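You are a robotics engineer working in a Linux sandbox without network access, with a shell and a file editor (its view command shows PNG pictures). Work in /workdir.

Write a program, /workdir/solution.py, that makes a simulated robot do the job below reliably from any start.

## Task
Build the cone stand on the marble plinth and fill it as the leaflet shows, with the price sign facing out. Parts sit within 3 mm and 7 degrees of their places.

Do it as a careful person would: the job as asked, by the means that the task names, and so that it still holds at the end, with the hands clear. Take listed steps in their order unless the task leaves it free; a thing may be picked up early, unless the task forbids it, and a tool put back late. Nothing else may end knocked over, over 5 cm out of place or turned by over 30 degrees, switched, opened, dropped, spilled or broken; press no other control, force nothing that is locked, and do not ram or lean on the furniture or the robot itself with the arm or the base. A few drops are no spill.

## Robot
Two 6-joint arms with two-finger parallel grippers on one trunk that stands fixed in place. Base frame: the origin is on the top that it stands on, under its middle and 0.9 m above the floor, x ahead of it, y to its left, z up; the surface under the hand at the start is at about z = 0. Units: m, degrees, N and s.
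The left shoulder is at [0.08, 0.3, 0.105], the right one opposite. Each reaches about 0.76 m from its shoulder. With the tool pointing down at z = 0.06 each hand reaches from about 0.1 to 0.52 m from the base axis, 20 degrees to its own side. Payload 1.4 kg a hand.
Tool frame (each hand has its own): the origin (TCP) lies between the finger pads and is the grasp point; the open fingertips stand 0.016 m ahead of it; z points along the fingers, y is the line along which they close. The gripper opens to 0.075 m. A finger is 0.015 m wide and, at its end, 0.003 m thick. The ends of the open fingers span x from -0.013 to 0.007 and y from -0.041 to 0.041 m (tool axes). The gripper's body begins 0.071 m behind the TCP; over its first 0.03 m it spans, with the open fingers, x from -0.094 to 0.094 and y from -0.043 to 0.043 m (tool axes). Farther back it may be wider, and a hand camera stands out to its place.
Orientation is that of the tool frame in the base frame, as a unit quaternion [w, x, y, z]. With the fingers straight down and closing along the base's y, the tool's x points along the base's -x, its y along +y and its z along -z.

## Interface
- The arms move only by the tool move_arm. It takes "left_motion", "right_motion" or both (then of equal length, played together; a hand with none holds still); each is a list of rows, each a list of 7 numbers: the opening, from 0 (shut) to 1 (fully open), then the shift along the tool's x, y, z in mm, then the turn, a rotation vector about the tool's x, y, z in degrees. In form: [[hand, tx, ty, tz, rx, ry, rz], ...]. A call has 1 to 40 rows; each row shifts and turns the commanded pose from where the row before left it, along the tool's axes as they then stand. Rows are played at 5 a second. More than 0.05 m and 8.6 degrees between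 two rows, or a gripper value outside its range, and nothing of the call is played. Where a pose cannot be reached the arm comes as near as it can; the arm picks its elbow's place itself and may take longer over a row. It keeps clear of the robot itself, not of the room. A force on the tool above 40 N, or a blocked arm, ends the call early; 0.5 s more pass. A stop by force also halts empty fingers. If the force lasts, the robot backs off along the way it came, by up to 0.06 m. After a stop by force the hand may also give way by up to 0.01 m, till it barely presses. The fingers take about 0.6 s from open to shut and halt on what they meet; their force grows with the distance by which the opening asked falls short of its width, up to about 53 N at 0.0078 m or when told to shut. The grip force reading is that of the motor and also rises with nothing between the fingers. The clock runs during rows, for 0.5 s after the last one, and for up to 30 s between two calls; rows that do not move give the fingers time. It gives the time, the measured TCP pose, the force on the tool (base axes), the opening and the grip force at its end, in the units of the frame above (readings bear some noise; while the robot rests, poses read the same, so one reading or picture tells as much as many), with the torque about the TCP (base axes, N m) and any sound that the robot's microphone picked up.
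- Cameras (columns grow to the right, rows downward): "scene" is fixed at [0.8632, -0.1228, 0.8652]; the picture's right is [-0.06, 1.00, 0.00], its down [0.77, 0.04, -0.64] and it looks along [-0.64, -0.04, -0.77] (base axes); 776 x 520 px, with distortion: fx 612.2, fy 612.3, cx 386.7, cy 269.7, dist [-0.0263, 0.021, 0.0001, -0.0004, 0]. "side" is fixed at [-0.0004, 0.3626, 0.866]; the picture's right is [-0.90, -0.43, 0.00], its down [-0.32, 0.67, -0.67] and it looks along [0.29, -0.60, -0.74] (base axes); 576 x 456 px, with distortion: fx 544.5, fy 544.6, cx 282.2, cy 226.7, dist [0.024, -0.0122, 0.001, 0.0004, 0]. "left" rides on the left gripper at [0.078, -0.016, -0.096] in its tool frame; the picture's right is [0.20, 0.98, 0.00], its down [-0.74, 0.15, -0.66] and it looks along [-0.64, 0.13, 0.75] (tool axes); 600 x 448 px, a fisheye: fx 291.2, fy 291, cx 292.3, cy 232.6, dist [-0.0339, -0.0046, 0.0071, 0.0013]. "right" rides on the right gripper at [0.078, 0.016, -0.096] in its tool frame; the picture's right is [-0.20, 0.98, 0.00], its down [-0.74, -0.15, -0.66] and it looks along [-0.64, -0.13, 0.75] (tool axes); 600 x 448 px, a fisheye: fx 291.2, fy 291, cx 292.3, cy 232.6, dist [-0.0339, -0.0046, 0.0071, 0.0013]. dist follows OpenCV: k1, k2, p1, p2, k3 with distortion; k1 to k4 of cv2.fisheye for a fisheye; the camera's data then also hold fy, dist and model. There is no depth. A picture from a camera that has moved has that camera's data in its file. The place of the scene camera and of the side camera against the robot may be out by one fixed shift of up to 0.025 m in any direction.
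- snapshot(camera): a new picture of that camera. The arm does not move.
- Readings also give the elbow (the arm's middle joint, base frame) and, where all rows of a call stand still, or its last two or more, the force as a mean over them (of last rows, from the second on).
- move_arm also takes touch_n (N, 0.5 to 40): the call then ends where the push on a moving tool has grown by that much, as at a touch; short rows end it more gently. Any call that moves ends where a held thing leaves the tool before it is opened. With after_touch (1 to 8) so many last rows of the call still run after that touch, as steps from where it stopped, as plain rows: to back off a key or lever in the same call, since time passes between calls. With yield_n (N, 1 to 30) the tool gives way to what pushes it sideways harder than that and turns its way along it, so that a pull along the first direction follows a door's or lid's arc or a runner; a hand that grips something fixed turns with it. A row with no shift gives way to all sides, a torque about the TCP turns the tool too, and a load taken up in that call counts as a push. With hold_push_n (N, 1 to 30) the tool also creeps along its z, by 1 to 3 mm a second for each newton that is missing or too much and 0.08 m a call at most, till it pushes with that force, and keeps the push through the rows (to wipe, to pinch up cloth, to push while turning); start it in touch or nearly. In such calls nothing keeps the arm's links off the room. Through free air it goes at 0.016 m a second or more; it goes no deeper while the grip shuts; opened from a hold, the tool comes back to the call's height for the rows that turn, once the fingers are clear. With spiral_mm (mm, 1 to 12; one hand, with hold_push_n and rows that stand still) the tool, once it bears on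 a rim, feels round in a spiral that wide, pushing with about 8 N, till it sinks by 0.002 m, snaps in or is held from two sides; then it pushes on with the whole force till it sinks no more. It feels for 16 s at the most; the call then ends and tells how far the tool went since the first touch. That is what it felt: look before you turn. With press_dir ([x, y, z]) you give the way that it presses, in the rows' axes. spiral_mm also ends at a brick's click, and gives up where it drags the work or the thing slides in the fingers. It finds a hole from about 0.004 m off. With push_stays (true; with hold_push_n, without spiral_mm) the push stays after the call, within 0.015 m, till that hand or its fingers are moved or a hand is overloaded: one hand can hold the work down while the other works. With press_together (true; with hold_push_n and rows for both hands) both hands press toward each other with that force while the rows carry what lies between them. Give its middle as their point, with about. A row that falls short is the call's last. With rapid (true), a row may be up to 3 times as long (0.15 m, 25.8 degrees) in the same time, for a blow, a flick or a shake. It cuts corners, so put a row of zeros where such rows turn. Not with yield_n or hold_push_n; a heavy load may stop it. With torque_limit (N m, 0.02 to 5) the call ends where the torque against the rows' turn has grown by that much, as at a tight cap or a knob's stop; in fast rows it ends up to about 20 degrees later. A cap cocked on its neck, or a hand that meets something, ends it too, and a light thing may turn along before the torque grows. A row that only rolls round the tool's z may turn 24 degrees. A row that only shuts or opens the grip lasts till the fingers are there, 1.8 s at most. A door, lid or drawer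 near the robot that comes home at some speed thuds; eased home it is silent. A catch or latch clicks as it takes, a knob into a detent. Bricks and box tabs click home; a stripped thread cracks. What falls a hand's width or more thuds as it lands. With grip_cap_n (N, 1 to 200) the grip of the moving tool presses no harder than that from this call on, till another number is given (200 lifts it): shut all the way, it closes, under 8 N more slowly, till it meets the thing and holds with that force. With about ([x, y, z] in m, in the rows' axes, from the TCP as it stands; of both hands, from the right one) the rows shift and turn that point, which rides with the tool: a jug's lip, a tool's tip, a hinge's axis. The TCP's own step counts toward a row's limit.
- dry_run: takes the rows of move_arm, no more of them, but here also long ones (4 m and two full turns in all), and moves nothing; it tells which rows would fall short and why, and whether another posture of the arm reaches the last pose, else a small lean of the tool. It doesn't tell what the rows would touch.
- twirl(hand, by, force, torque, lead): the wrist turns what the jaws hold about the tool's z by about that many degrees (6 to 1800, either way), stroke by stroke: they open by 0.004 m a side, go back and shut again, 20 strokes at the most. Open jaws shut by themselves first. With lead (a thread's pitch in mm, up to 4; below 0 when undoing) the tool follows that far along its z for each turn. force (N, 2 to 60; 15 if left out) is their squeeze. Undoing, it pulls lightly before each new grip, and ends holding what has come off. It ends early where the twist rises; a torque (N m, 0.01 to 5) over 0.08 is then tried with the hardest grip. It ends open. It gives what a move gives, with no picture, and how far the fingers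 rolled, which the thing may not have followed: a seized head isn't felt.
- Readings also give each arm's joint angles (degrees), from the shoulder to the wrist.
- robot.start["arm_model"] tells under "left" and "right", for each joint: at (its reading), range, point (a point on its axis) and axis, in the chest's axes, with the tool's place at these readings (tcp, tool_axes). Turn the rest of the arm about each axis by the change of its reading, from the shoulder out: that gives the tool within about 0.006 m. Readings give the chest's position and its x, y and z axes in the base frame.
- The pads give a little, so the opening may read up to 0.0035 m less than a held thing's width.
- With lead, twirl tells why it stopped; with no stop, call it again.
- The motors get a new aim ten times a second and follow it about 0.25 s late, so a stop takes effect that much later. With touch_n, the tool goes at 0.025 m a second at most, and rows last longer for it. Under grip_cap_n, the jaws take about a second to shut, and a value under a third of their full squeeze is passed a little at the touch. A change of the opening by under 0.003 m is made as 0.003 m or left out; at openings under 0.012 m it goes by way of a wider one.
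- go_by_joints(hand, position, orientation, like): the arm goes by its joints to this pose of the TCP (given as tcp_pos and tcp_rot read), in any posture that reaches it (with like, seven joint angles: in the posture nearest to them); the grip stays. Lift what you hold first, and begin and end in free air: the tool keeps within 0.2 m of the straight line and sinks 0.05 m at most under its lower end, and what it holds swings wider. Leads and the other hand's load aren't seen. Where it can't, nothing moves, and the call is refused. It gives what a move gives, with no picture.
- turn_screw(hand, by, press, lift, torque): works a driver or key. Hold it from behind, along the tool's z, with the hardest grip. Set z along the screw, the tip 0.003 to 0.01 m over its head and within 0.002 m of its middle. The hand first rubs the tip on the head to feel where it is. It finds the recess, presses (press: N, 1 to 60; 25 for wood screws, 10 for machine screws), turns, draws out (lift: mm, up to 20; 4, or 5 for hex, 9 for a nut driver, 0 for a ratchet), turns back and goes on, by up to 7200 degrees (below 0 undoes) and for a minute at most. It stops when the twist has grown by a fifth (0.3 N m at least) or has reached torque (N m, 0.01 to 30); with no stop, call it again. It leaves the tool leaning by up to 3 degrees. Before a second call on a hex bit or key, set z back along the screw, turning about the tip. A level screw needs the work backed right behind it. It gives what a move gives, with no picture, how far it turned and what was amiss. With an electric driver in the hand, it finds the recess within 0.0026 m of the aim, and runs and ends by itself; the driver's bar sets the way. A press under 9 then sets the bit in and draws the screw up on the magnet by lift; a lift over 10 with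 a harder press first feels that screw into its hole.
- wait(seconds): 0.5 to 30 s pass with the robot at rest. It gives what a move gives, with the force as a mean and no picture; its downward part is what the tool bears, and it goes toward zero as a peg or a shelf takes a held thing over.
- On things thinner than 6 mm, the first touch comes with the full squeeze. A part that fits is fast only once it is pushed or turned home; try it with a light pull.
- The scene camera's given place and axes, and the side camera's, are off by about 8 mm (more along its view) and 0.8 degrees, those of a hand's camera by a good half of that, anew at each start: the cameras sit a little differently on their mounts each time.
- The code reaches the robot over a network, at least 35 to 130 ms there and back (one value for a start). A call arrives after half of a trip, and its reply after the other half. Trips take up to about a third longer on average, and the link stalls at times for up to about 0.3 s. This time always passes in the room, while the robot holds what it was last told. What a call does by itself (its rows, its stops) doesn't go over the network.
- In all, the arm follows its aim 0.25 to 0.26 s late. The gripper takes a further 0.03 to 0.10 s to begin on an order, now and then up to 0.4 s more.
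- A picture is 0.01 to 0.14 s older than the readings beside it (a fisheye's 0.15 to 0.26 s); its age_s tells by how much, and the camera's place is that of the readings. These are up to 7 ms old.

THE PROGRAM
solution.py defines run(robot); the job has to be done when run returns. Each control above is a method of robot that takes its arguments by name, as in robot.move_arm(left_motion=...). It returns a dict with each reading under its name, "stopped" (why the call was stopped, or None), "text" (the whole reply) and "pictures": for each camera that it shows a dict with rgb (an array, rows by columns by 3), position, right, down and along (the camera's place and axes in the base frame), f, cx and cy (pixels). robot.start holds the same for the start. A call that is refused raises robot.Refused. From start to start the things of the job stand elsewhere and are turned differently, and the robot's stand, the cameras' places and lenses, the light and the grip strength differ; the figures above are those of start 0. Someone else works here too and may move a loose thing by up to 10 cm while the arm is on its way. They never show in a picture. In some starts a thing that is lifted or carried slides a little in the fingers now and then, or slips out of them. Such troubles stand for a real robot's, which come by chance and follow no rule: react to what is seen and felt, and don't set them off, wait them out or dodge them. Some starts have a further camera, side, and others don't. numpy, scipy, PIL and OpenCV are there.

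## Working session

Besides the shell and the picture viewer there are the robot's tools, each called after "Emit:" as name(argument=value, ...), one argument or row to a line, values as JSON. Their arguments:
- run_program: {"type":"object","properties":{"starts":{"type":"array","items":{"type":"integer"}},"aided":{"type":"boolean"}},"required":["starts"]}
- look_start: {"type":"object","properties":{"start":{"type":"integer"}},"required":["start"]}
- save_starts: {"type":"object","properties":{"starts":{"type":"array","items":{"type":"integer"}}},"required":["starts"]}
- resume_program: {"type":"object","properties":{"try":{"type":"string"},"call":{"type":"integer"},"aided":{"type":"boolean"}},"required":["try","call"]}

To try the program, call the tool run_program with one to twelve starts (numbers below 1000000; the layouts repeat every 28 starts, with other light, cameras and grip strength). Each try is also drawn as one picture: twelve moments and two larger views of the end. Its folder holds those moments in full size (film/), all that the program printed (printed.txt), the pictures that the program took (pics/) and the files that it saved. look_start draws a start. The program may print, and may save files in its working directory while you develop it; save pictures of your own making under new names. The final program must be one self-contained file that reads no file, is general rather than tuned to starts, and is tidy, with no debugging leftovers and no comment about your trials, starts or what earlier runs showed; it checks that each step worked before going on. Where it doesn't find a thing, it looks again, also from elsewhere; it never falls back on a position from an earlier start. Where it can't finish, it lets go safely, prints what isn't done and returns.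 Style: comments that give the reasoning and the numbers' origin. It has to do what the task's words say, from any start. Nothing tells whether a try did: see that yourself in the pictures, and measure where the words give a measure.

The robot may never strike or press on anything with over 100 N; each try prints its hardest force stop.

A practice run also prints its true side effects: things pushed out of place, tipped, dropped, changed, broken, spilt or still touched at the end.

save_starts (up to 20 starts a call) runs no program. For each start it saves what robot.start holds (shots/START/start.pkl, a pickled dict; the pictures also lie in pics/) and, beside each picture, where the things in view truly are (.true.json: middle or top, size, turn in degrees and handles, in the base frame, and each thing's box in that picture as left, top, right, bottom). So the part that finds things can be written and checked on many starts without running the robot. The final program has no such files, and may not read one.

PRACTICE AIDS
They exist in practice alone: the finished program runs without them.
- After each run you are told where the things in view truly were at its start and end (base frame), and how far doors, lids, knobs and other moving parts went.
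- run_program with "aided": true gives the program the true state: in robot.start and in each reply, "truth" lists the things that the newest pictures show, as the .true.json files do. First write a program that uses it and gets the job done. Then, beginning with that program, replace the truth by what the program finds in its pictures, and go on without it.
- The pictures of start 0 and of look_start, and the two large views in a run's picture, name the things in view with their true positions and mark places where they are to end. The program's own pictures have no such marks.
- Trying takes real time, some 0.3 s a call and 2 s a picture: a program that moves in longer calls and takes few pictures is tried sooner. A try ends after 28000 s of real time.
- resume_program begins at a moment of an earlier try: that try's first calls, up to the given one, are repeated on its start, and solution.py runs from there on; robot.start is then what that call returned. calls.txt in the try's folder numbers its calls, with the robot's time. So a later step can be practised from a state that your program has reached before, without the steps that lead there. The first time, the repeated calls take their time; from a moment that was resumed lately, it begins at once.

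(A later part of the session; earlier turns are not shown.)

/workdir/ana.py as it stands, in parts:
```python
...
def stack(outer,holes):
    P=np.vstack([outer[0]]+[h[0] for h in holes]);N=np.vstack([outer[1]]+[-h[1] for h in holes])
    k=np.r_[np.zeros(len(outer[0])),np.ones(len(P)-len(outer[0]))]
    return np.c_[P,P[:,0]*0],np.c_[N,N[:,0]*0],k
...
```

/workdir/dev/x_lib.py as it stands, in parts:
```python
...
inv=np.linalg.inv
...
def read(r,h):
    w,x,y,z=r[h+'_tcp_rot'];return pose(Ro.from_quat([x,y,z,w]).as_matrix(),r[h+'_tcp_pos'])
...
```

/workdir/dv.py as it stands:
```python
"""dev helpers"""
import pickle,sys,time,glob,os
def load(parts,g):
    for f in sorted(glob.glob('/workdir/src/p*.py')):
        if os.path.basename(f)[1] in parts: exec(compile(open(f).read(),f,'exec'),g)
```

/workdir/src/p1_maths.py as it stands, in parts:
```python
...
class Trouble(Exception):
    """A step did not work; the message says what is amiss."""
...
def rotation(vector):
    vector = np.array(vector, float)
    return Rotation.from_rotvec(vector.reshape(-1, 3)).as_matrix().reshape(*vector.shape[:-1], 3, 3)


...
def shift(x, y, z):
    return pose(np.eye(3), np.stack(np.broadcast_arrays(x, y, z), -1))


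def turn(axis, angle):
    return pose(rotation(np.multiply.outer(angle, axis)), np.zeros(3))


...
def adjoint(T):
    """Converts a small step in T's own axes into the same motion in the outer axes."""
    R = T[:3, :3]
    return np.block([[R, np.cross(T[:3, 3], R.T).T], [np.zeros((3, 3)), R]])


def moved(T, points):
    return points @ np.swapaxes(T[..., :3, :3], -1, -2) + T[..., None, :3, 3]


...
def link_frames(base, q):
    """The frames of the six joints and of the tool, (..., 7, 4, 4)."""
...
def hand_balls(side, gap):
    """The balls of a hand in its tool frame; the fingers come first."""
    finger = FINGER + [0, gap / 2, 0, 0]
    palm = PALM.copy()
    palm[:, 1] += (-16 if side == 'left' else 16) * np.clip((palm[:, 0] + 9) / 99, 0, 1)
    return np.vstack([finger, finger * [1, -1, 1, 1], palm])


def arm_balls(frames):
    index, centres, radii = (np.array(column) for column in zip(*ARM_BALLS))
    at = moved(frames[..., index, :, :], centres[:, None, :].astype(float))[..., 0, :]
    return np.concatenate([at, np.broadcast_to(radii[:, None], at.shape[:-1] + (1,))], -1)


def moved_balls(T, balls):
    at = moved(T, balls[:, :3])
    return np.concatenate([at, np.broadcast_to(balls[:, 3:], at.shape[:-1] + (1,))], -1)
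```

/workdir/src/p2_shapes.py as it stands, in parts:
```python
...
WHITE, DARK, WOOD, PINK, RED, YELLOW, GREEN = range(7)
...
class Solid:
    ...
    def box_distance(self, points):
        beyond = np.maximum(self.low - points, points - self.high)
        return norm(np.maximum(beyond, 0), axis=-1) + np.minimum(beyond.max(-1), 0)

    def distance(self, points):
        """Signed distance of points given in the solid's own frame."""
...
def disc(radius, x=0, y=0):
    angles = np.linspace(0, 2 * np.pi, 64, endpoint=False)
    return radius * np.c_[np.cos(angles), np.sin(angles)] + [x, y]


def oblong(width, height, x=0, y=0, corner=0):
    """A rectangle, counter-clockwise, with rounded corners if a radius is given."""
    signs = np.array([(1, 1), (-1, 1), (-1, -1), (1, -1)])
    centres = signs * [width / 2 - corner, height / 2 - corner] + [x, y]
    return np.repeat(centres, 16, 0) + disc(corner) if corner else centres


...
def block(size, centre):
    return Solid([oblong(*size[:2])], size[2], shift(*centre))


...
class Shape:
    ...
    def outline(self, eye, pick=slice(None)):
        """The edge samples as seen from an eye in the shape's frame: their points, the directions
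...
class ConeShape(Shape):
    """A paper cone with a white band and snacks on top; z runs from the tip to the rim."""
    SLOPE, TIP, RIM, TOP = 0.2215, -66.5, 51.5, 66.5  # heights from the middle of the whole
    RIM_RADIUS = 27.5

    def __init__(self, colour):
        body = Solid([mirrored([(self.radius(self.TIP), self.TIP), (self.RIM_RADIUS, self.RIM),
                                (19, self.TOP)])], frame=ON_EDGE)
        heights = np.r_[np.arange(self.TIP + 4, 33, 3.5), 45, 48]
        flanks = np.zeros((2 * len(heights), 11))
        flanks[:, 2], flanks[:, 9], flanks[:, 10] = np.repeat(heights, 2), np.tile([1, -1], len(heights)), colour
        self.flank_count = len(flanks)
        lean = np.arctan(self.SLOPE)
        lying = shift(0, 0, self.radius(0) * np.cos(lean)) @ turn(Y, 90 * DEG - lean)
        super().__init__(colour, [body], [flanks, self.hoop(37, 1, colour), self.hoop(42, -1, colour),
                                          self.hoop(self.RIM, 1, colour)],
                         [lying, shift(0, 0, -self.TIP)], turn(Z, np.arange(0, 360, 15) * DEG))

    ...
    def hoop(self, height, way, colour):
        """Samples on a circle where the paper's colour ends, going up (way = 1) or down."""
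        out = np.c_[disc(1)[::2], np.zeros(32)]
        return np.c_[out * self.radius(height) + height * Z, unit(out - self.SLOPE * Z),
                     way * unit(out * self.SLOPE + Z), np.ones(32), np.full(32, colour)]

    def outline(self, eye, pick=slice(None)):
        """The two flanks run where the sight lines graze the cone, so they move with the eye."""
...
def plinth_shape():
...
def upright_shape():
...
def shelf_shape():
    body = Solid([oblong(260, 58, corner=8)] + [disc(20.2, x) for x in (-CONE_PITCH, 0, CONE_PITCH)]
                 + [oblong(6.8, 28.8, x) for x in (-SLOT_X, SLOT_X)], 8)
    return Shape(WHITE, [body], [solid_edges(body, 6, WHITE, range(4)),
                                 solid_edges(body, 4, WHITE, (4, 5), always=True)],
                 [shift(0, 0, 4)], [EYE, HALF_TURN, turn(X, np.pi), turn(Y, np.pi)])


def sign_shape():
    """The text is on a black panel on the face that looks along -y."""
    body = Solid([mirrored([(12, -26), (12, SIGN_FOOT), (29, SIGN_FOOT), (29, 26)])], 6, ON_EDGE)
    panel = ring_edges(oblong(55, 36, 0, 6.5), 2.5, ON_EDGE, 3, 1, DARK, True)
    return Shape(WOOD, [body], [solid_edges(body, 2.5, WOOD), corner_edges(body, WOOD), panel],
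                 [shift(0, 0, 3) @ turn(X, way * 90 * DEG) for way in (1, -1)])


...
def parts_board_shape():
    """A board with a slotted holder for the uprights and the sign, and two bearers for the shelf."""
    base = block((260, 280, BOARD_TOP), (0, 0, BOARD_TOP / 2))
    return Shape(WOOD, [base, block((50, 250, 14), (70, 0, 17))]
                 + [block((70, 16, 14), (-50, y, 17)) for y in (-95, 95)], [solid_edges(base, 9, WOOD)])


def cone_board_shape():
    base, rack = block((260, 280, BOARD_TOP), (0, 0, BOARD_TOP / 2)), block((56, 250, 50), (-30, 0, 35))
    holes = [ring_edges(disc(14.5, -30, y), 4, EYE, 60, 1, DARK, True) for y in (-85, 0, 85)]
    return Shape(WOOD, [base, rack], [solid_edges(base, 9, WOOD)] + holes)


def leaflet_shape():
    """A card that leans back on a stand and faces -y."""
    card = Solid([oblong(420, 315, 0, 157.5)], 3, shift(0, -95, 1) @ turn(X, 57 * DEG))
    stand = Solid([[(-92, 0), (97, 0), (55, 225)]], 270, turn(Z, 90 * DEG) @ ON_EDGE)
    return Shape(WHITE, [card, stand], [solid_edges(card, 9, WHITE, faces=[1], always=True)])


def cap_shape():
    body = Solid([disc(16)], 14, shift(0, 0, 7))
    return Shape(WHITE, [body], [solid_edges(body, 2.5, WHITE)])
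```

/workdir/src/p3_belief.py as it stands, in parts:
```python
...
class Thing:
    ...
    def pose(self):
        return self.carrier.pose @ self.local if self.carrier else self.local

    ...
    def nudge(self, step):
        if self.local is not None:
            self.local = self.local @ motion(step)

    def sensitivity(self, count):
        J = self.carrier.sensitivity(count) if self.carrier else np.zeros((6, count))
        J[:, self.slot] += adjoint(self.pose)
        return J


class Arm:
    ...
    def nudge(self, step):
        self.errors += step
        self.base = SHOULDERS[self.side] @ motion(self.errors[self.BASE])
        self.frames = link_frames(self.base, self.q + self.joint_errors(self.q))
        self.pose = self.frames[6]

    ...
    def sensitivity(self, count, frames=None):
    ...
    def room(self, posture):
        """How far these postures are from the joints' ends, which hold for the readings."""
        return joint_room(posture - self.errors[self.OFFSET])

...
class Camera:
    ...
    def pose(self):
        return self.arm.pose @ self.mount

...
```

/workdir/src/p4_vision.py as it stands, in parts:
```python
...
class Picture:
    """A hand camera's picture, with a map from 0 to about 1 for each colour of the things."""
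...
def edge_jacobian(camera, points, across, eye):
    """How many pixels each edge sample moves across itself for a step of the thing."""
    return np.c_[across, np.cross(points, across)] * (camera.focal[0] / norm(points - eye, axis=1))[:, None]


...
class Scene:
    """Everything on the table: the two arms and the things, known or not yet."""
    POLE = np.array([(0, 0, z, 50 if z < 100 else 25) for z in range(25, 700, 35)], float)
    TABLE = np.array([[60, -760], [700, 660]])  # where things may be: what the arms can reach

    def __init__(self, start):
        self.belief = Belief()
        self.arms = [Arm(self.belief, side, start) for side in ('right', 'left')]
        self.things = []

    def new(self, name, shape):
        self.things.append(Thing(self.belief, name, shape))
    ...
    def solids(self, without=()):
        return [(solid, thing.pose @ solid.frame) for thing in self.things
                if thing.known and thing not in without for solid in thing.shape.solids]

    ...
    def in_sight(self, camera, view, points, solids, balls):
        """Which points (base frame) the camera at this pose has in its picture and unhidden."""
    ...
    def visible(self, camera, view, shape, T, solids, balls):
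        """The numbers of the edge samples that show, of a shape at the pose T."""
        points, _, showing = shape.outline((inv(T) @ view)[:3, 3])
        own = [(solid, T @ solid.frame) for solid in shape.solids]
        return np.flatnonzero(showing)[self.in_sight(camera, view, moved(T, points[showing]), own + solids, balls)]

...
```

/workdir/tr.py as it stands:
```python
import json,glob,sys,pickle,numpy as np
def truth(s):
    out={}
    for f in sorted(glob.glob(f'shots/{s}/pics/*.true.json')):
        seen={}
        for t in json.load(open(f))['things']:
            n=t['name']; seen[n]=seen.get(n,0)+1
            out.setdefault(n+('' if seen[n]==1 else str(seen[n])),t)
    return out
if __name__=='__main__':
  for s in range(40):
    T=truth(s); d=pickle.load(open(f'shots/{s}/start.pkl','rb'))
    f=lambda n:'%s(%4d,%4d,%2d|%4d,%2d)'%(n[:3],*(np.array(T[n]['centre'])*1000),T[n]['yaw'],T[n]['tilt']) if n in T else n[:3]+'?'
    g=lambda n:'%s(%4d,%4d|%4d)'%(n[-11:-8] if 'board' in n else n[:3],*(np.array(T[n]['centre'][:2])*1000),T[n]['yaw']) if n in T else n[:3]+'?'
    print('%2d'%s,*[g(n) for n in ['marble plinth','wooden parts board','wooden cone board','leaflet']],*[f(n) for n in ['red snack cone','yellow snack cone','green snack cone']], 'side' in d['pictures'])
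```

View /workdir/v/m0.png

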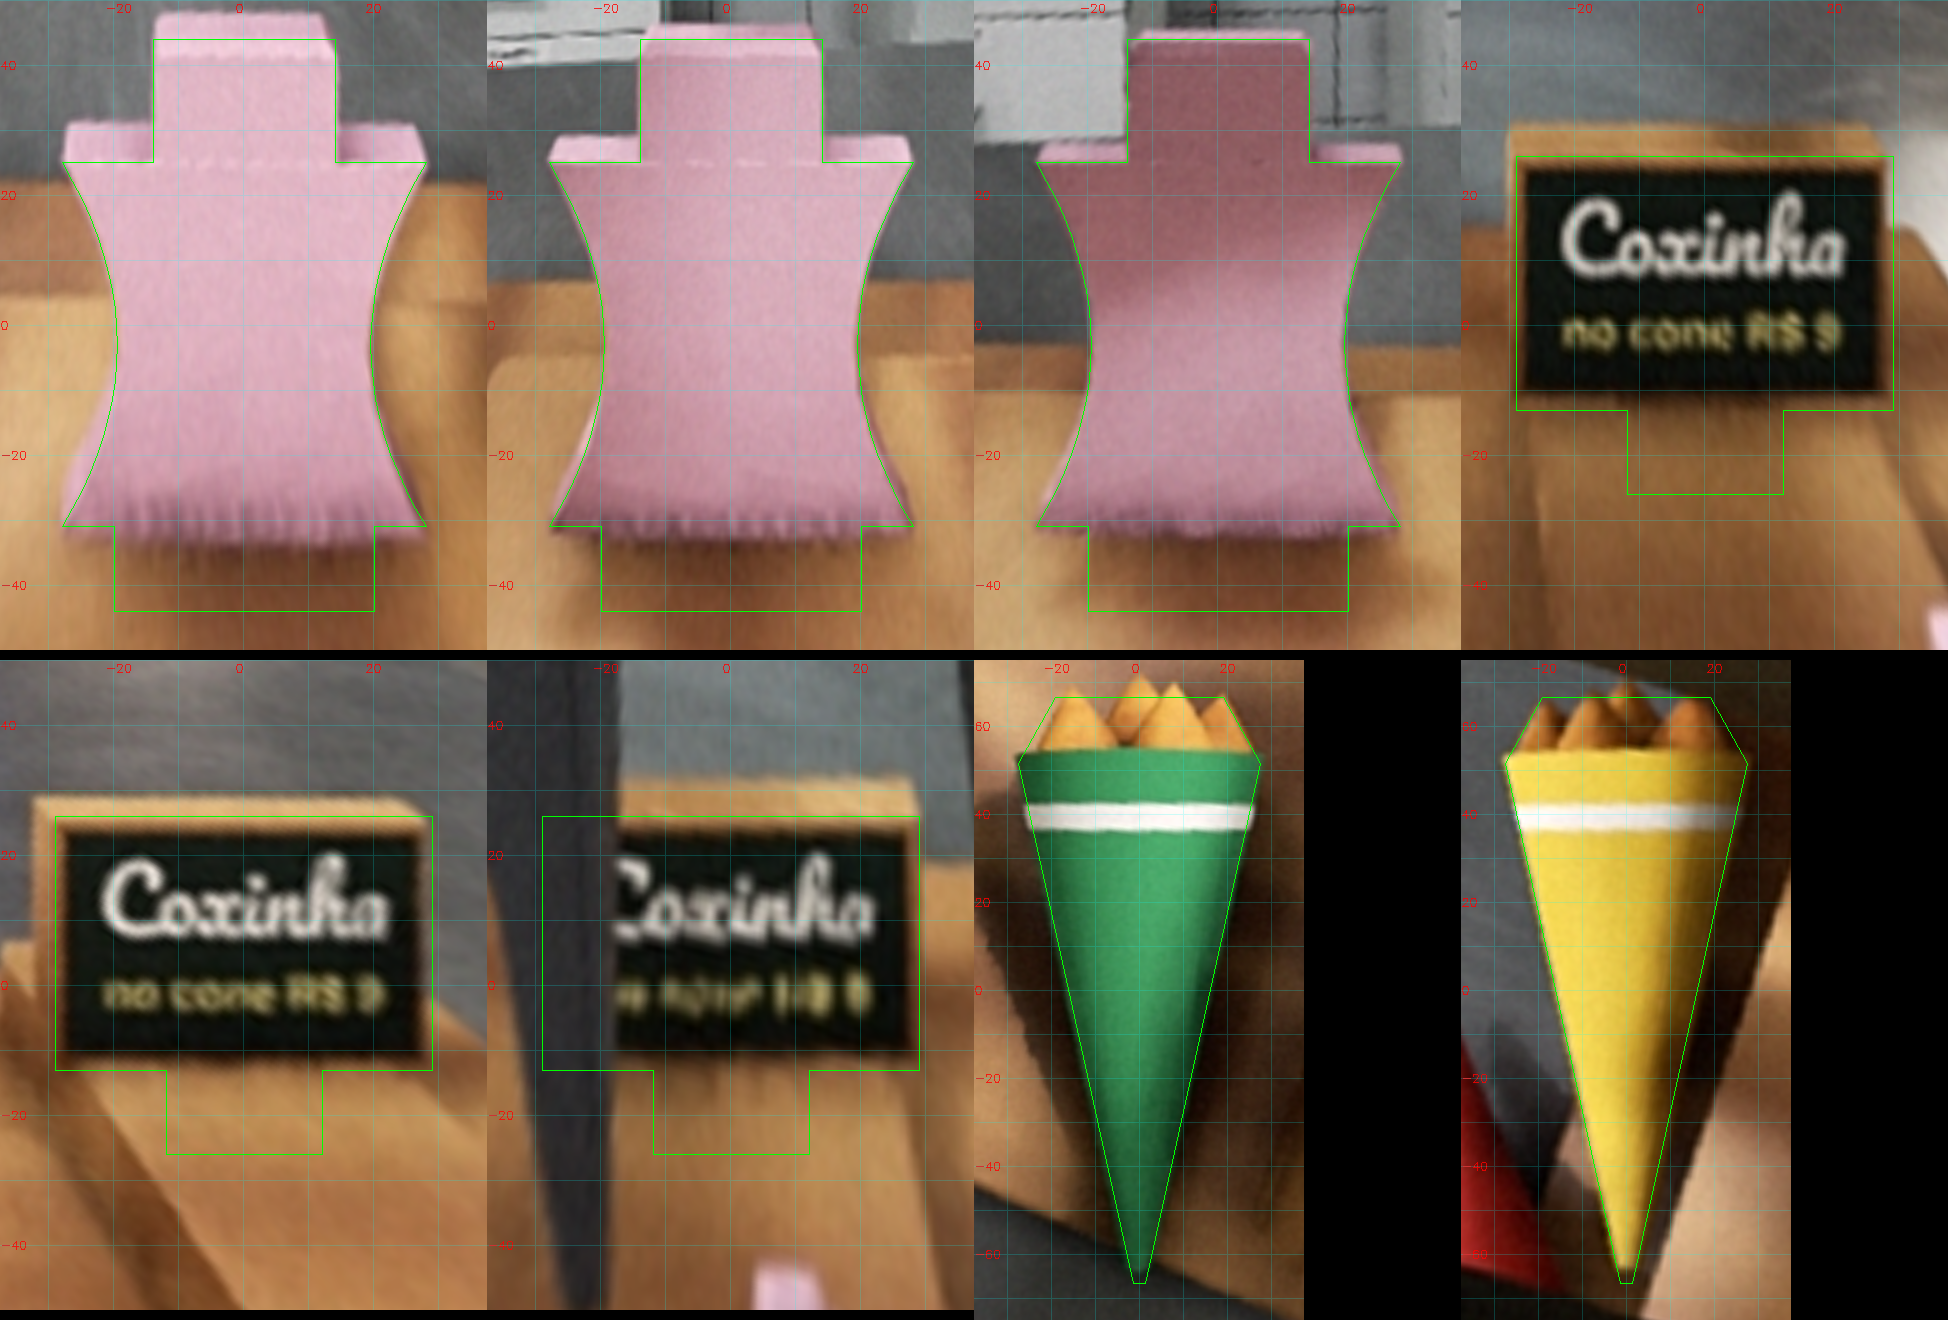

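View /workdir/v/m1.png

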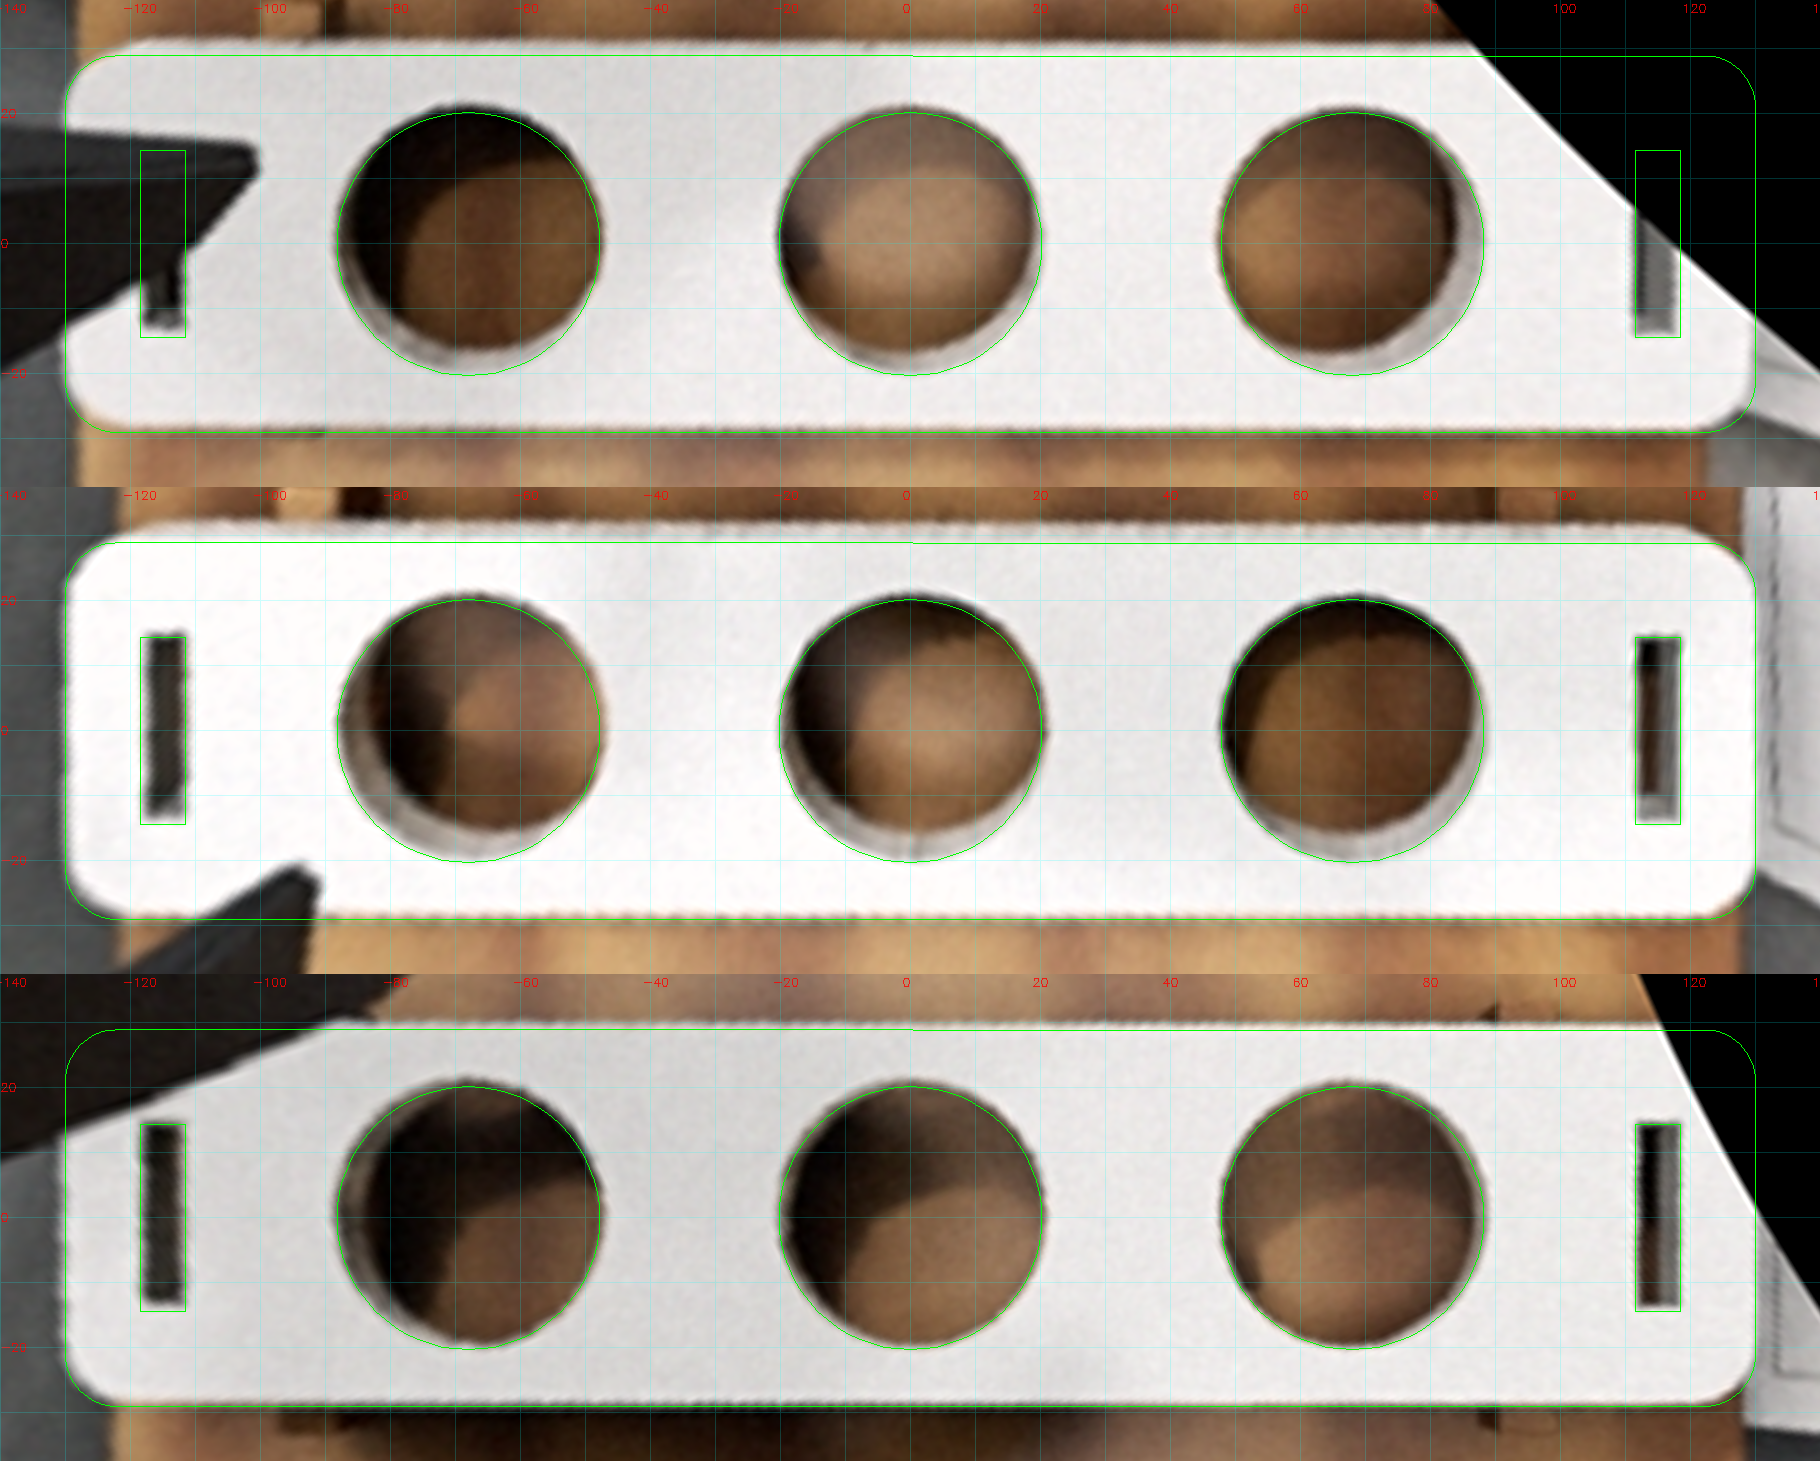

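```bash
cd /workdir/src && python - <<'EOF'
s=open('p2_shapes.py').read()
s=s.replace("oblong(260, 58, corner=8)] + [disc(20.2, x)","oblong(260, 58, corner=10)] + [disc(21, x)")
s=s.replace("SLOPE, TIP, RIM, TOP = 0.2215, -66.5, 51.5, 66.5","SLOPE, TIP, RIM, TOP = 0.2215, -66.5, 50.5, 66.5")
s=s.replace("heights = np.r_[np.arange(self.TIP + 4, 33, 3.5), 45, 48]","heights = np.r_[np.arange(self.TIP + 4, 31, 3.5), 42, 45, 48]")
s=s.replace("self.hoop(37, 1, colour), self.hoop(42, -1, colour)","self.hoop(33.5, 1, colour), self.hoop(39, -1, colour)")
open('p2_shapes.py','w').write(s)
EOF
cat > p5_plan.py <<'EOF'

# ---------------------------------------------------------------- planning

BACK_OFF = 45  # a hand comes to a grasp, and leaves it, along this much of its own z


class Grasps:
    """The ways to pinch a shape: tool poses in its frame, with the widths and a cost for each."""

    def __init__(self, shape, families):
        """A family is (point, closing axis, angles of the fingers from straight down, cost)."""
        solid, tools, widths, costs = shape.solids[0], [], [], []
        for point, closing, angles, cost in families:
            for angle, way, depth in itertools.product(angles, (1, -1), (3, 9, 12.5)):
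                y, z = way * closing, rotation(angle * DEG * closing) @ -Z
                tool = pose(np.array([np.cross(y, z), y, z]).T, point - depth * z)
                width = self.width(solid, inv(solid.frame) @ tool, depth)
                palm = hand_balls('left', 0)[2 * len(FINGER):]
                if width and (solid.distance(moved(inv(solid.frame) @ tool, palm[:, :3])) > palm[:, 3] + 4).all():
                    tools.append(tool)
                    widths.append(width)
                    costs.append(cost + 0.5 * (depth - 3))  # the very tips hold less well
        self.tools, self.widths, self.costs = np.array(tools), np.array(widths), np.array(costs)

    @staticmethod
    def width(solid, tool, depth):
        """The gap at which the fingers meet the solid; None if they would not meet it near their tips."""
        along, back, _ = np.array(FINGER_SECTIONS).T
        face = np.array([(x, 0, z) for z in np.arange(15, -50, -2.0)
                         for x in np.arange(7.5, np.interp(-z, -along, back), -2.0)])
        halves = np.arange(1, GAP_OPEN / 2, 0.5)
        inside = solid.distance(moved(tool, face[:, None] + np.outer(halves, Y))) < 0
        widths = 2 * (inside * halves).max(1)
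        near = norm(face - depth * Z, axis=1) < 13
        return widths.max() if widths[near].max() > max(widths.max() - 1, 0) else None


def opening(width):
    """The gap for coming and going: 6 mm to spare on each side."""
    return np.minimum(width + 12, GAP_OPEN)


class Planner:
    """Clearance, paths, views and grasps for one arm among the things as they are now believed.

    load: the thing that the arm holds. Fixed extra obstacles come from scene.keep_out."""
    LEVERS = np.array([600, 600, 500, 260, 220, 140])  # how far a joint's radian moves the hand

    def __init__(self, scene, arm, without=()):
        self.scene, self.arm = scene, arm
        self.load = moved_balls(arm.held.local, arm.held.shape.balls) if arm.held else np.zeros((0, 4))
        self.solids = [(solid, inv(frame)) for solid, frame in scene.solids([arm.held, *without])]
        self.solids += [(solid, inv(solid.frame)) for solid in scene.keep_out]
        other = scene.arms[arm is scene.arms[0]]
        # The robot refuses to come within about 4 cm of itself.
        self.robot = np.vstack([other.balls()[2 * len(FINGER):], [[*other.pose[:3, 3], 25]], scene.POLE]) + [0, 0, 0, 30]

    def clearance(self, postures, gap, loaded=True):
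        """The least distance to anything in each posture; gap is one number or one for each."""
        frames = link_frames(self.arm.base, postures)
        hand = np.tile(hand_balls(self.arm.side, 0), (len(postures), 1, 1))
        hand[:, :len(FINGER), 1] += np.reshape(gap, (-1, 1)) / 2
        hand[:, len(FINGER):2 * len(FINGER), 1] -= np.reshape(gap, (-1, 1)) / 2
        hand[:, 2 * len(FINGER):, 3] += 2
        hand[..., :3] = moved(frames[:, 6], hand[..., :3])
        links = arm_balls(frames) + [0, 0, 0, 5]
        bulky = np.concatenate([hand[:, 2 * len(FINGER):], hand[:, [1, len(FINGER) + 1]]], 1)
        balls = np.concatenate([hand, links[:, 4:]] + [moved_balls(frames[:, 6], self.load)] * loaded, 1)
        least = np.minimum((balls[..., 2] - balls[..., 3]).min(1), self.apart(bulky, links[:, :7]) - self.scene.SELF_GAP)
        least = np.minimum(least, self.apart(np.concatenate([bulky, links[:, 9:]], 1), self.robot[None]))
        for solid, back in self.solids:
            near = solid.box_distance(moved(back, frames[:, 6, :3, 3])) < 330
            points, radii = moved(back, balls[near, :, :3]), balls[near, :, 3]
            distances = solid.box_distance(points) - radii
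            close = distances < 40
            distances[close] = solid.distance(points[close]) - radii[close]
            least[near] = np.minimum(least[near], distances.min(1))
        return least

    @staticmethod
    def apart(these, those):
        squares = (dot(these[..., :3], these[..., :3])[..., None] + dot(those[..., :3], those[..., :3])[:, None]
                   - 2 * these[..., :3] @ np.swapaxes(those[..., :3], 1, 2))
        return (np.sqrt(abs(squares)) - these[..., 3:] - those[:, None, :, 3]).min((1, 2))

    def between(self, a, b, step_mm):
        return np.linspace(a, b, int(norm((b - a) * self.LEVERS) / step_mm) + 2)

    def route(self, goal, gap, margin):
        """Postures from the present one to the goal, straight between them (RRT-connect).

        Near its two ends a path need only keep the clearance that these have."""
        start = self.arm.posture(self.arm.pose)
        ends = np.array([start, goal])
        tight = np.minimum(self.clearance(ends, gap) - 1.5, margin)

        def free(a, b):
            postures = self.between(a, b, 14)
            away = norm((postures[:, None] - ends) * self.LEVERS, axis=2)
            needed = np.minimum((tight + 0.12 * np.maximum(away - 15, 0)).min(1), margin)
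            return all((self.clearance(postures[i::4], gap) > needed[i::4]).all() for i in range(min(4, len(postures))))

        trees = [[(start, None)], [(goal, None)]]

        def grow(tree, target, reach):
            nearest = min(tree, key=lambda node: norm((node[0] - target) * self.LEVERS))
            share = min(1, reach / (norm((target - nearest[0]) * self.LEVERS) + 1e-9))
            posture = nearest[0] + share * (target - nearest[0])
            if free(nearest[0], posture):
                tree.append((posture, nearest))
                return tree[-1]

        def branch(node):
            return branch(node[1]) + [node[0]] if node else []

        if free(start, goal):
            return [start, goal]
        for count in range(1500):
            mine, theirs = trees[count % 2], trees[1 - count % 2]
            target = np.clip(RANDOM.normal(ends[RANDOM.integers(2)] - [0, 0.3, 0, 0, 0, 0], 0.5),
                             JOINT_LOW + 8 * DEG, JOINT_HIGH - 8 * DEG)
            target[2] = max(target[2], -55 * DEG)
            node = grow(mine, target, RANDOM.choice([40, 120, 250]))
            joint = node and grow(theirs, node[0], np.inf)
            if joint:
                path = (branch(node) + branch(joint)[-2::-1])[::1 if mine is trees[0] else -1]
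                break
        else:
            raise Trouble(f'no free way for the {self.arm.side} arm')
        for _ in range(25):  # cuts corners
            if len(path) > 2:
                i, j = np.sort(RANDOM.choice(len(path) - 1, 2, replace=False))
                a, b = (path[k] + RANDOM.choice([0, 0.5, 1]) * (path[k + 1] - path[k]) for k in (i, j))
                if free(a, b):
                    path = path[:i + 1] + [a, b] + path[j + 1:]
                    path = path[:1] + [b for a, b in zip(path, path[1:]) if norm(b - a) > 1e-6]
        return path

    def views(self, target, distances, margin, count=24):
        """Free postures in which the camera has the target above or between the fingertips."""
        size = 5000
        rise = np.arcsin(RANDOM.uniform(0.25, 1, size))
        aims = (shift(*target) @ turn(Z, RANDOM.uniform(0, 2 * np.pi, size)) @ turn(Y, np.pi / 2 + rise)
                @ shift(0, 0, -RANDOM.uniform(*distances, size)) @ turn(Z, RANDOM.uniform(0, 2 * np.pi, size))
                @ turn(X, RANDOM.uniform(-24, -6, size) * DEG) @ turn(Y, RANDOM.uniform(-18, 18, size) * DEG))
        postures = self.arm.posture(aims @ inv(self.arm.camera.mount))
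        postures = postures[self.arm.room(postures) > 5 * DEG][:400]
        if len(postures):
            postures = postures[self.clearance(postures, self.arm.gap) > margin]
        return postures[:count]

    def outlook(self, posture):
        """The joints' frames, the camera's pose and the robot's balls in a posture."""
        frames = link_frames(self.arm.base, posture)
        other = self.scene.arms[self.arm is self.scene.arms[0]]
        balls = np.vstack([moved_balls(frames[6], hand_balls(self.arm.side, self.arm.gap)), arm_balls(frames),
                           moved_balls(frames[6], self.load), other.balls(), self.scene.POLE])
        return frames, frames[6] @ self.arm.camera.mount, balls

    def lesson(self, posture, things):
        """How much a picture of these things from a posture would teach the filter, in nats."""
        camera, cov = self.arm.camera, self.scene.belief.cov
        frames, view, balls = self.outlook(posture)
        rows = [np.zeros((1, len(cov)))]
        for thing in things:
            T = thing.pose
            pick = self.scene.visible(camera, view, thing.shape, T, self.scene.solids([thing, self.arm.held]), balls)
            if len(pick) >= 25:
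                eye = (inv(T) @ view)[:3, 3]
                J = edge_jacobian(camera, *thing.shape.outline(eye, pick)[:2], eye)
                rows.append(np.linalg.qr(J, 'r') / Picture.EDGE_NOISE @ adjoint(inv(T))
                            @ (thing.sensitivity(len(cov)) - camera.sensitivity(len(cov), frames)))
        H = np.vstack(rows)
        return 0.5 * np.linalg.slogdet(np.eye(len(H)) + H @ cov @ H.T)[1]

    def coverage(self, posture, points):
        """The share of these points that the camera would see from a posture."""
        _, view, balls = self.outlook(posture)
        return self.scene.in_sight(self.arm.camera, view, points, self.scene.solids([self.arm.held]), balls).mean()

    def merits(self, tools, widths, rise):
        """Scores tool poses for taking or leaving a thing that goes straight up by `rise`.

        Above zero is fit for use: about 10 for plenty of room, less as joints or things come close."""
        ways = np.stack([tools, tools @ shift(0, 0, -BACK_OFF / 2), tools @ shift(0, 0, -BACK_OFF),
                         shift(0, 0, rise / 2) @ tools, shift(0, 0, rise) @ tools], 1)
        postures = self.arm.posture(ways)
        merit = np.minimum(self.arm.room(postures).min(1) / DEG - 2, 10)
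        merit[merit <= 0] = -np.inf
        for way, slack in enumerate([0, 0, 3, 0, 3]):
            left = merit > -10
            if left.any():
                gaps = opening(widths[left]) if way < 3 else widths[left]
                merit[left] = np.minimum(merit[left], 2 * (self.clearance(postures[left, way], gaps, False) - slack))
        return np.where(merit > -10, merit, -np.inf)

    def best_tools(self, shape, at, tools, widths, rise):
        """For each grasp, its best merit and tool pose over the symmetries of a thing at a pose."""
        options = at @ shape.symmetries[:, None] @ tools
        merit = self.merits(options.reshape(-1, 4, 4), np.tile(widths, len(options)), rise).reshape(options.shape[:2])
        merit -= 2 * (1 + options[..., 2, 2])  # a leaning hand is a little less sure
        best, each = merit.argmax(0), np.arange(len(tools))
        return merit[best, each], options[best, each]


def standard_grasps(upright, shelf, sign, cones):
    """Cheapest are the grasps that hold firmly and that the hand's own camera sees well."""
    fan = np.arange(-105, 106, 15)
    upright.grasps = Grasps(upright, [(24 * Z, Y, fan, 0), (36 * Z, X, fan, 1), (-3 * Z, X, (-90, 90), 4)])
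    shelf.grasps = Grasps(shelf, [(x * X, Y, fan[2:-2], abs(x) / 15) for x in (-34, 0, 34)])
    sign.grasps = Grasps(sign, [(17 * Z, X, fan, 0), (8 * Z, X, fan, 0.5), (15 * Z, Y, fan, 0)])
    grasps = Grasps(cones[0], [(height * Z, Y, range(0, 136, 15), cost)
                               for height, cost in ((44, 1), (34, 0), (20, 1), (0, 3), (-20, 6))])
    for cone in cones:
        cone.grasps = grasps

EOF
cd /workdir && python - <<'EOF'
s=open('src/p4_vision.py').read()
s=s.replace("""        self.things = []

    def new""","""        self.things, self.keep_out = [], []

    def new""")
s=s.replace("    TABLE = np.array(","    SELF_GAP = 25\n    TABLE = np.array(")
open('src/p4_vision.py','w').write(s)
EOF
cat > t4.py <<'EOF'
from dv import *
load('12345',globals())
from tr import truth
import json
np.set_printoptions(precision=1,suppress=True,linewidth=170)
t0=time.time()
U,SH,SG=upright_shape(),shelf_shape(),sign_shape();CS=[ConeShape(c) for c in (RED,YELLOW,GREEN)]
standard_grasps(U,SH,SG,CS);PL,PB,CB,LF,CAP=plinth_shape(),parts_board_shape(),cone_board_shape(),leaflet_shape(),cap_shape()
print([len(s.grasps.tools) for s in (U,SH,SG,CS[0])],time.time()-t0)
def at(x,y,z,yaw): return shift(x,y,z)@turn(Z,yaw*DEG)
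PARK=lambda side:np.array([65 if side=='left' else -65,-25,10,-40,0,0])*DEG
def build(s):
    T=truth(s);S=Scene(pickle.load(open(f'shots/{s}/start.pkl','rb')));z=np.zeros(6);d={}
    for a in S.arms: a.q=PARK(a.side);a.nudge(0)
    def add(n,shape,car,loc): d[n]=S.new(n,shape);d[n].put(car,loc,z)
    g=lambda n:at(*np.array(T[n]['centre'][:2])*1000,0,T[n]['yaw'])
    add('pl',PL,None,g('marble plinth'));add('pb',PB,None,g('wooden parts board'));add('cb',CB,None,g('wooden cone board'))
    add('lf',LF,None,g('leaflet') if 'leaflet' in T else d['pb'].pose@shift(-225,237,0))
    if 'water bottle cap' in T: add('cap',CAP,None,g('water bottle cap'))
    add('u1',U,d['pb'],at(70,10,54.5,90));add('u2',U,d['pb'],at(70,-80,54.5,90));add('sh',SH,d['pb'],at(-50,0,28,90));add('sg',SG,d['pb'],at(70,100,36.5,0))
    for n,c in zip(('red','yellow','green'),CS):
        t=T.get(n+' snack cone')
        if t: add(n,c,None,at(*np.array(t['centre'])*1000,t['yaw']+270)@turn(Y,t['tilt']*DEG))
    S.keep_out=[block((200,2000,230),(740,0,115))]
    return S,d
def direct(S,t,goal,rise):
    out=[];G=t.shape.grasps
    for a in S.arms:
        P=Planner(S,a,[t])
        m1,_=P.best_tools(t.shape,t.pose,G.tools,G.widths,25);m2,_=P.best_tools(t.shape,goal,G.tools,G.widths,rise)
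        m=np.minimum(m1,m2)-G.costs;i=m.argmax()
        out.append((m[i],a.side[0],i,m1.max(),m2.max(),np.minimum(m1,m2)[i]))
    b=max(out);return '%s%4.0f'%(b[1],b[5]) if b[5]>0 else '[%.0f %.0f]'%(max(o[3] for o in out),max(o[4] for o in out))
if __name__=='__main__':
  for s in range(28):
    S,d=build(s);pl=d['pl'];txt=[];t0=time.time()
    for n,loc,rise in [('u1',at(-115,14,52.5,90),25),('u2',at(115,14,52.5,90),25),('sh',at(0,14,82,0),30),('red',at(-68,14,72,0),90),('yellow',at(0,14,72,0),90),('green',at(68,14,72,0),90),('sg',at(0,-40,34.5,0),22)]:
        if n not in d: txt.append('?');continue
        txt.append(n+':'+direct(S,d[n],pl.pose@loc,rise));d[n].put(pl,loc,np.zeros(6))
    print(s,pl.pose[:2,3],round(np.degrees(np.arctan2(pl.pose[1,0],pl.pose[0,0]))),*['%-16s'%t for t in txt],'%.0fs'%(time.time()-t0),flush=True)
EOF
python t4.py
```

```text
[188, 110, 259, 185] 8.671086072921753
0 [ 265. -119.] -13 u1:r  10         u2:r  10         sh:r   9         red:l   9        yellow:l   6     green:l   7      sg:r   9         3s
1 [ 283. -149.] -95 u1:r  10         u2:r  10         sh:r   9         red:[10 10]      yellow:[10 10]   green:r   3      sg:r   9         3s
2 [270.  27.] -178 u1:l   9         u2:r   2         sh:r   9         red:l  10        yellow:l   9     green:l   7      sg:[10 9]        3s
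3 [ 274. -114.] -155 u1:r  10         u2:r   9         sh:r   9         red:[10 10]      yellow:l   9     green:[-1 10]    sg:[10 10]       2s
4 [ 264. -202.] -56 u1:r  10         u2:r  10         sh:r   9         red:[10 10]      yellow:[10 10]   green:r   7      sg:[10 -inf]     3s
5 [ 211. -150.] -94 u1:r  10         u2:r   4         sh:r   9         red:r   9        yellow:[10 10]   green:[10 6]     sg:r   7         3s
6 [ 269. -114.] 169 u1:r  10         u2:r  10         sh:r   9         red:r   9        yellow:[4 10]    green:l   8      sg:[10 10]       3s
7 [231.  47.] -133 u1:r   5         u2:l   9         sh:r   9         red:[10 10]      yellow:[10 10]   green:l   3      sg:[10 7]        3s
8 [253.  62.] -163 u1:r  10         u2:[9 10]        sh:r   9         red:l   9        yellow:l  10     green:[10 10]    sg:[10 9]        3s
9 [270. -95.] 169 u1:r  10         u2:r  10         sh:r   9         red:r   9        yellow:l   6     green:[10 10]    sg:[10 10]       3s
10 [ 248. -112.] -151 u1:r  10         u2:r   7         sh:r   9         red:l  10        yellow:l   4     green:[10 10]    sg:[10 10]       3s
11 [ 216. -120.] -1 u1:r   6         u2:r  10         sh:r   9         red:l   9        yellow:l   5     green:l   9      sg:r   9         3s
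12 [241. -59.] -21 u1:r  10         u2:r  10         sh:r   9         red:l   9        yellow:l   9     green:[10 10]    sg:r   7         3s
13 [ 271. -113.] -25 u1:r  10         u2:r  10         sh:r   9         red:[10 10]      yellow:l   1     green:[10 10]    sg:r   7         3s
14 [ 216. -107.] 2 u1:r   2         u2:r  10         sh:r   9         red:[10 10]      yellow:l   9     green:l   9      sg:r   9         3s
15 [ 170. -130.] 175 u1:r  10         u2:r   3         sh:r   9         red:r   9        yellow:[10 10]   green:l   6      sg:[10 10]       3s
16 [263.  10.] 0 u1:r  10         u2:l   9         sh:r   9         red:l   4        yellow:[10 10]   green:l   6      sg:r   9         3s
17 [ 317. -141.] -78 u1:r  10         u2:r  10         sh:r   9         red:r   9        yellow:[10 10]   green:r   9      sg:r   9         3s
18 [183. -22.] -87 u1:r  10         u2:r  10         sh:r   9         red:l   9        yellow:[10 10]   green:r   9      sg:[10 -8]       3s
19 [ 356. -200.] -93 u1:r  10         u2:r  10         sh:r   9         red:l   3        yellow:[-4 10]   green:r   2      sg:r   9         3s
20 [ 269. -136.] 177 u1:r  10         u2:r   9         sh:r   9         red:r   5        yellow:[10 10]   green:[10 10]    sg:[10 10]       3s
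21 [338. 160.] -104 u1:l   0         u2:l  10         sh:l   9         red:l   9        yellow:[10 10]   green:l   9      sg:[10 8]        3s
22 [203. -48.] 127 u1:r  10         u2:r  10         sh:r   9         red:l   7        yellow:l   1     green:l   7      sg:[10 10]       3s
23 [219.  35.] 12 u1:r   4         u2:l   9         sh:r   9         red:[10 10]      yellow:[-4 10]   green:l   1      sg:r   9         3s
24 [ 298. -150.] 123 u1:r  10         u2:r  10         sh:r   9         red:l   9        yellow:[10 10]   green:l  10      sg:[10 10]       3s
25 [ 268. -144.] -143 u1:r  10         u2:r   5         sh:r   9         red:l   9        yellow:[10 10]   green:[10 10]    sg:[10 10]       3s
26 [215.  41.] -3 u1:r   1         u2:l   9         sh:r  10         red:[10 10]      yellow:l   9     green:l   9      sg:r   9         2s
27 [ 280. -171.] 178 u1:r  10         u2:r   8         sh:r   9         red:r   9        yellow:[10 10]   green:r  10      sg:[10 10]       3s
```

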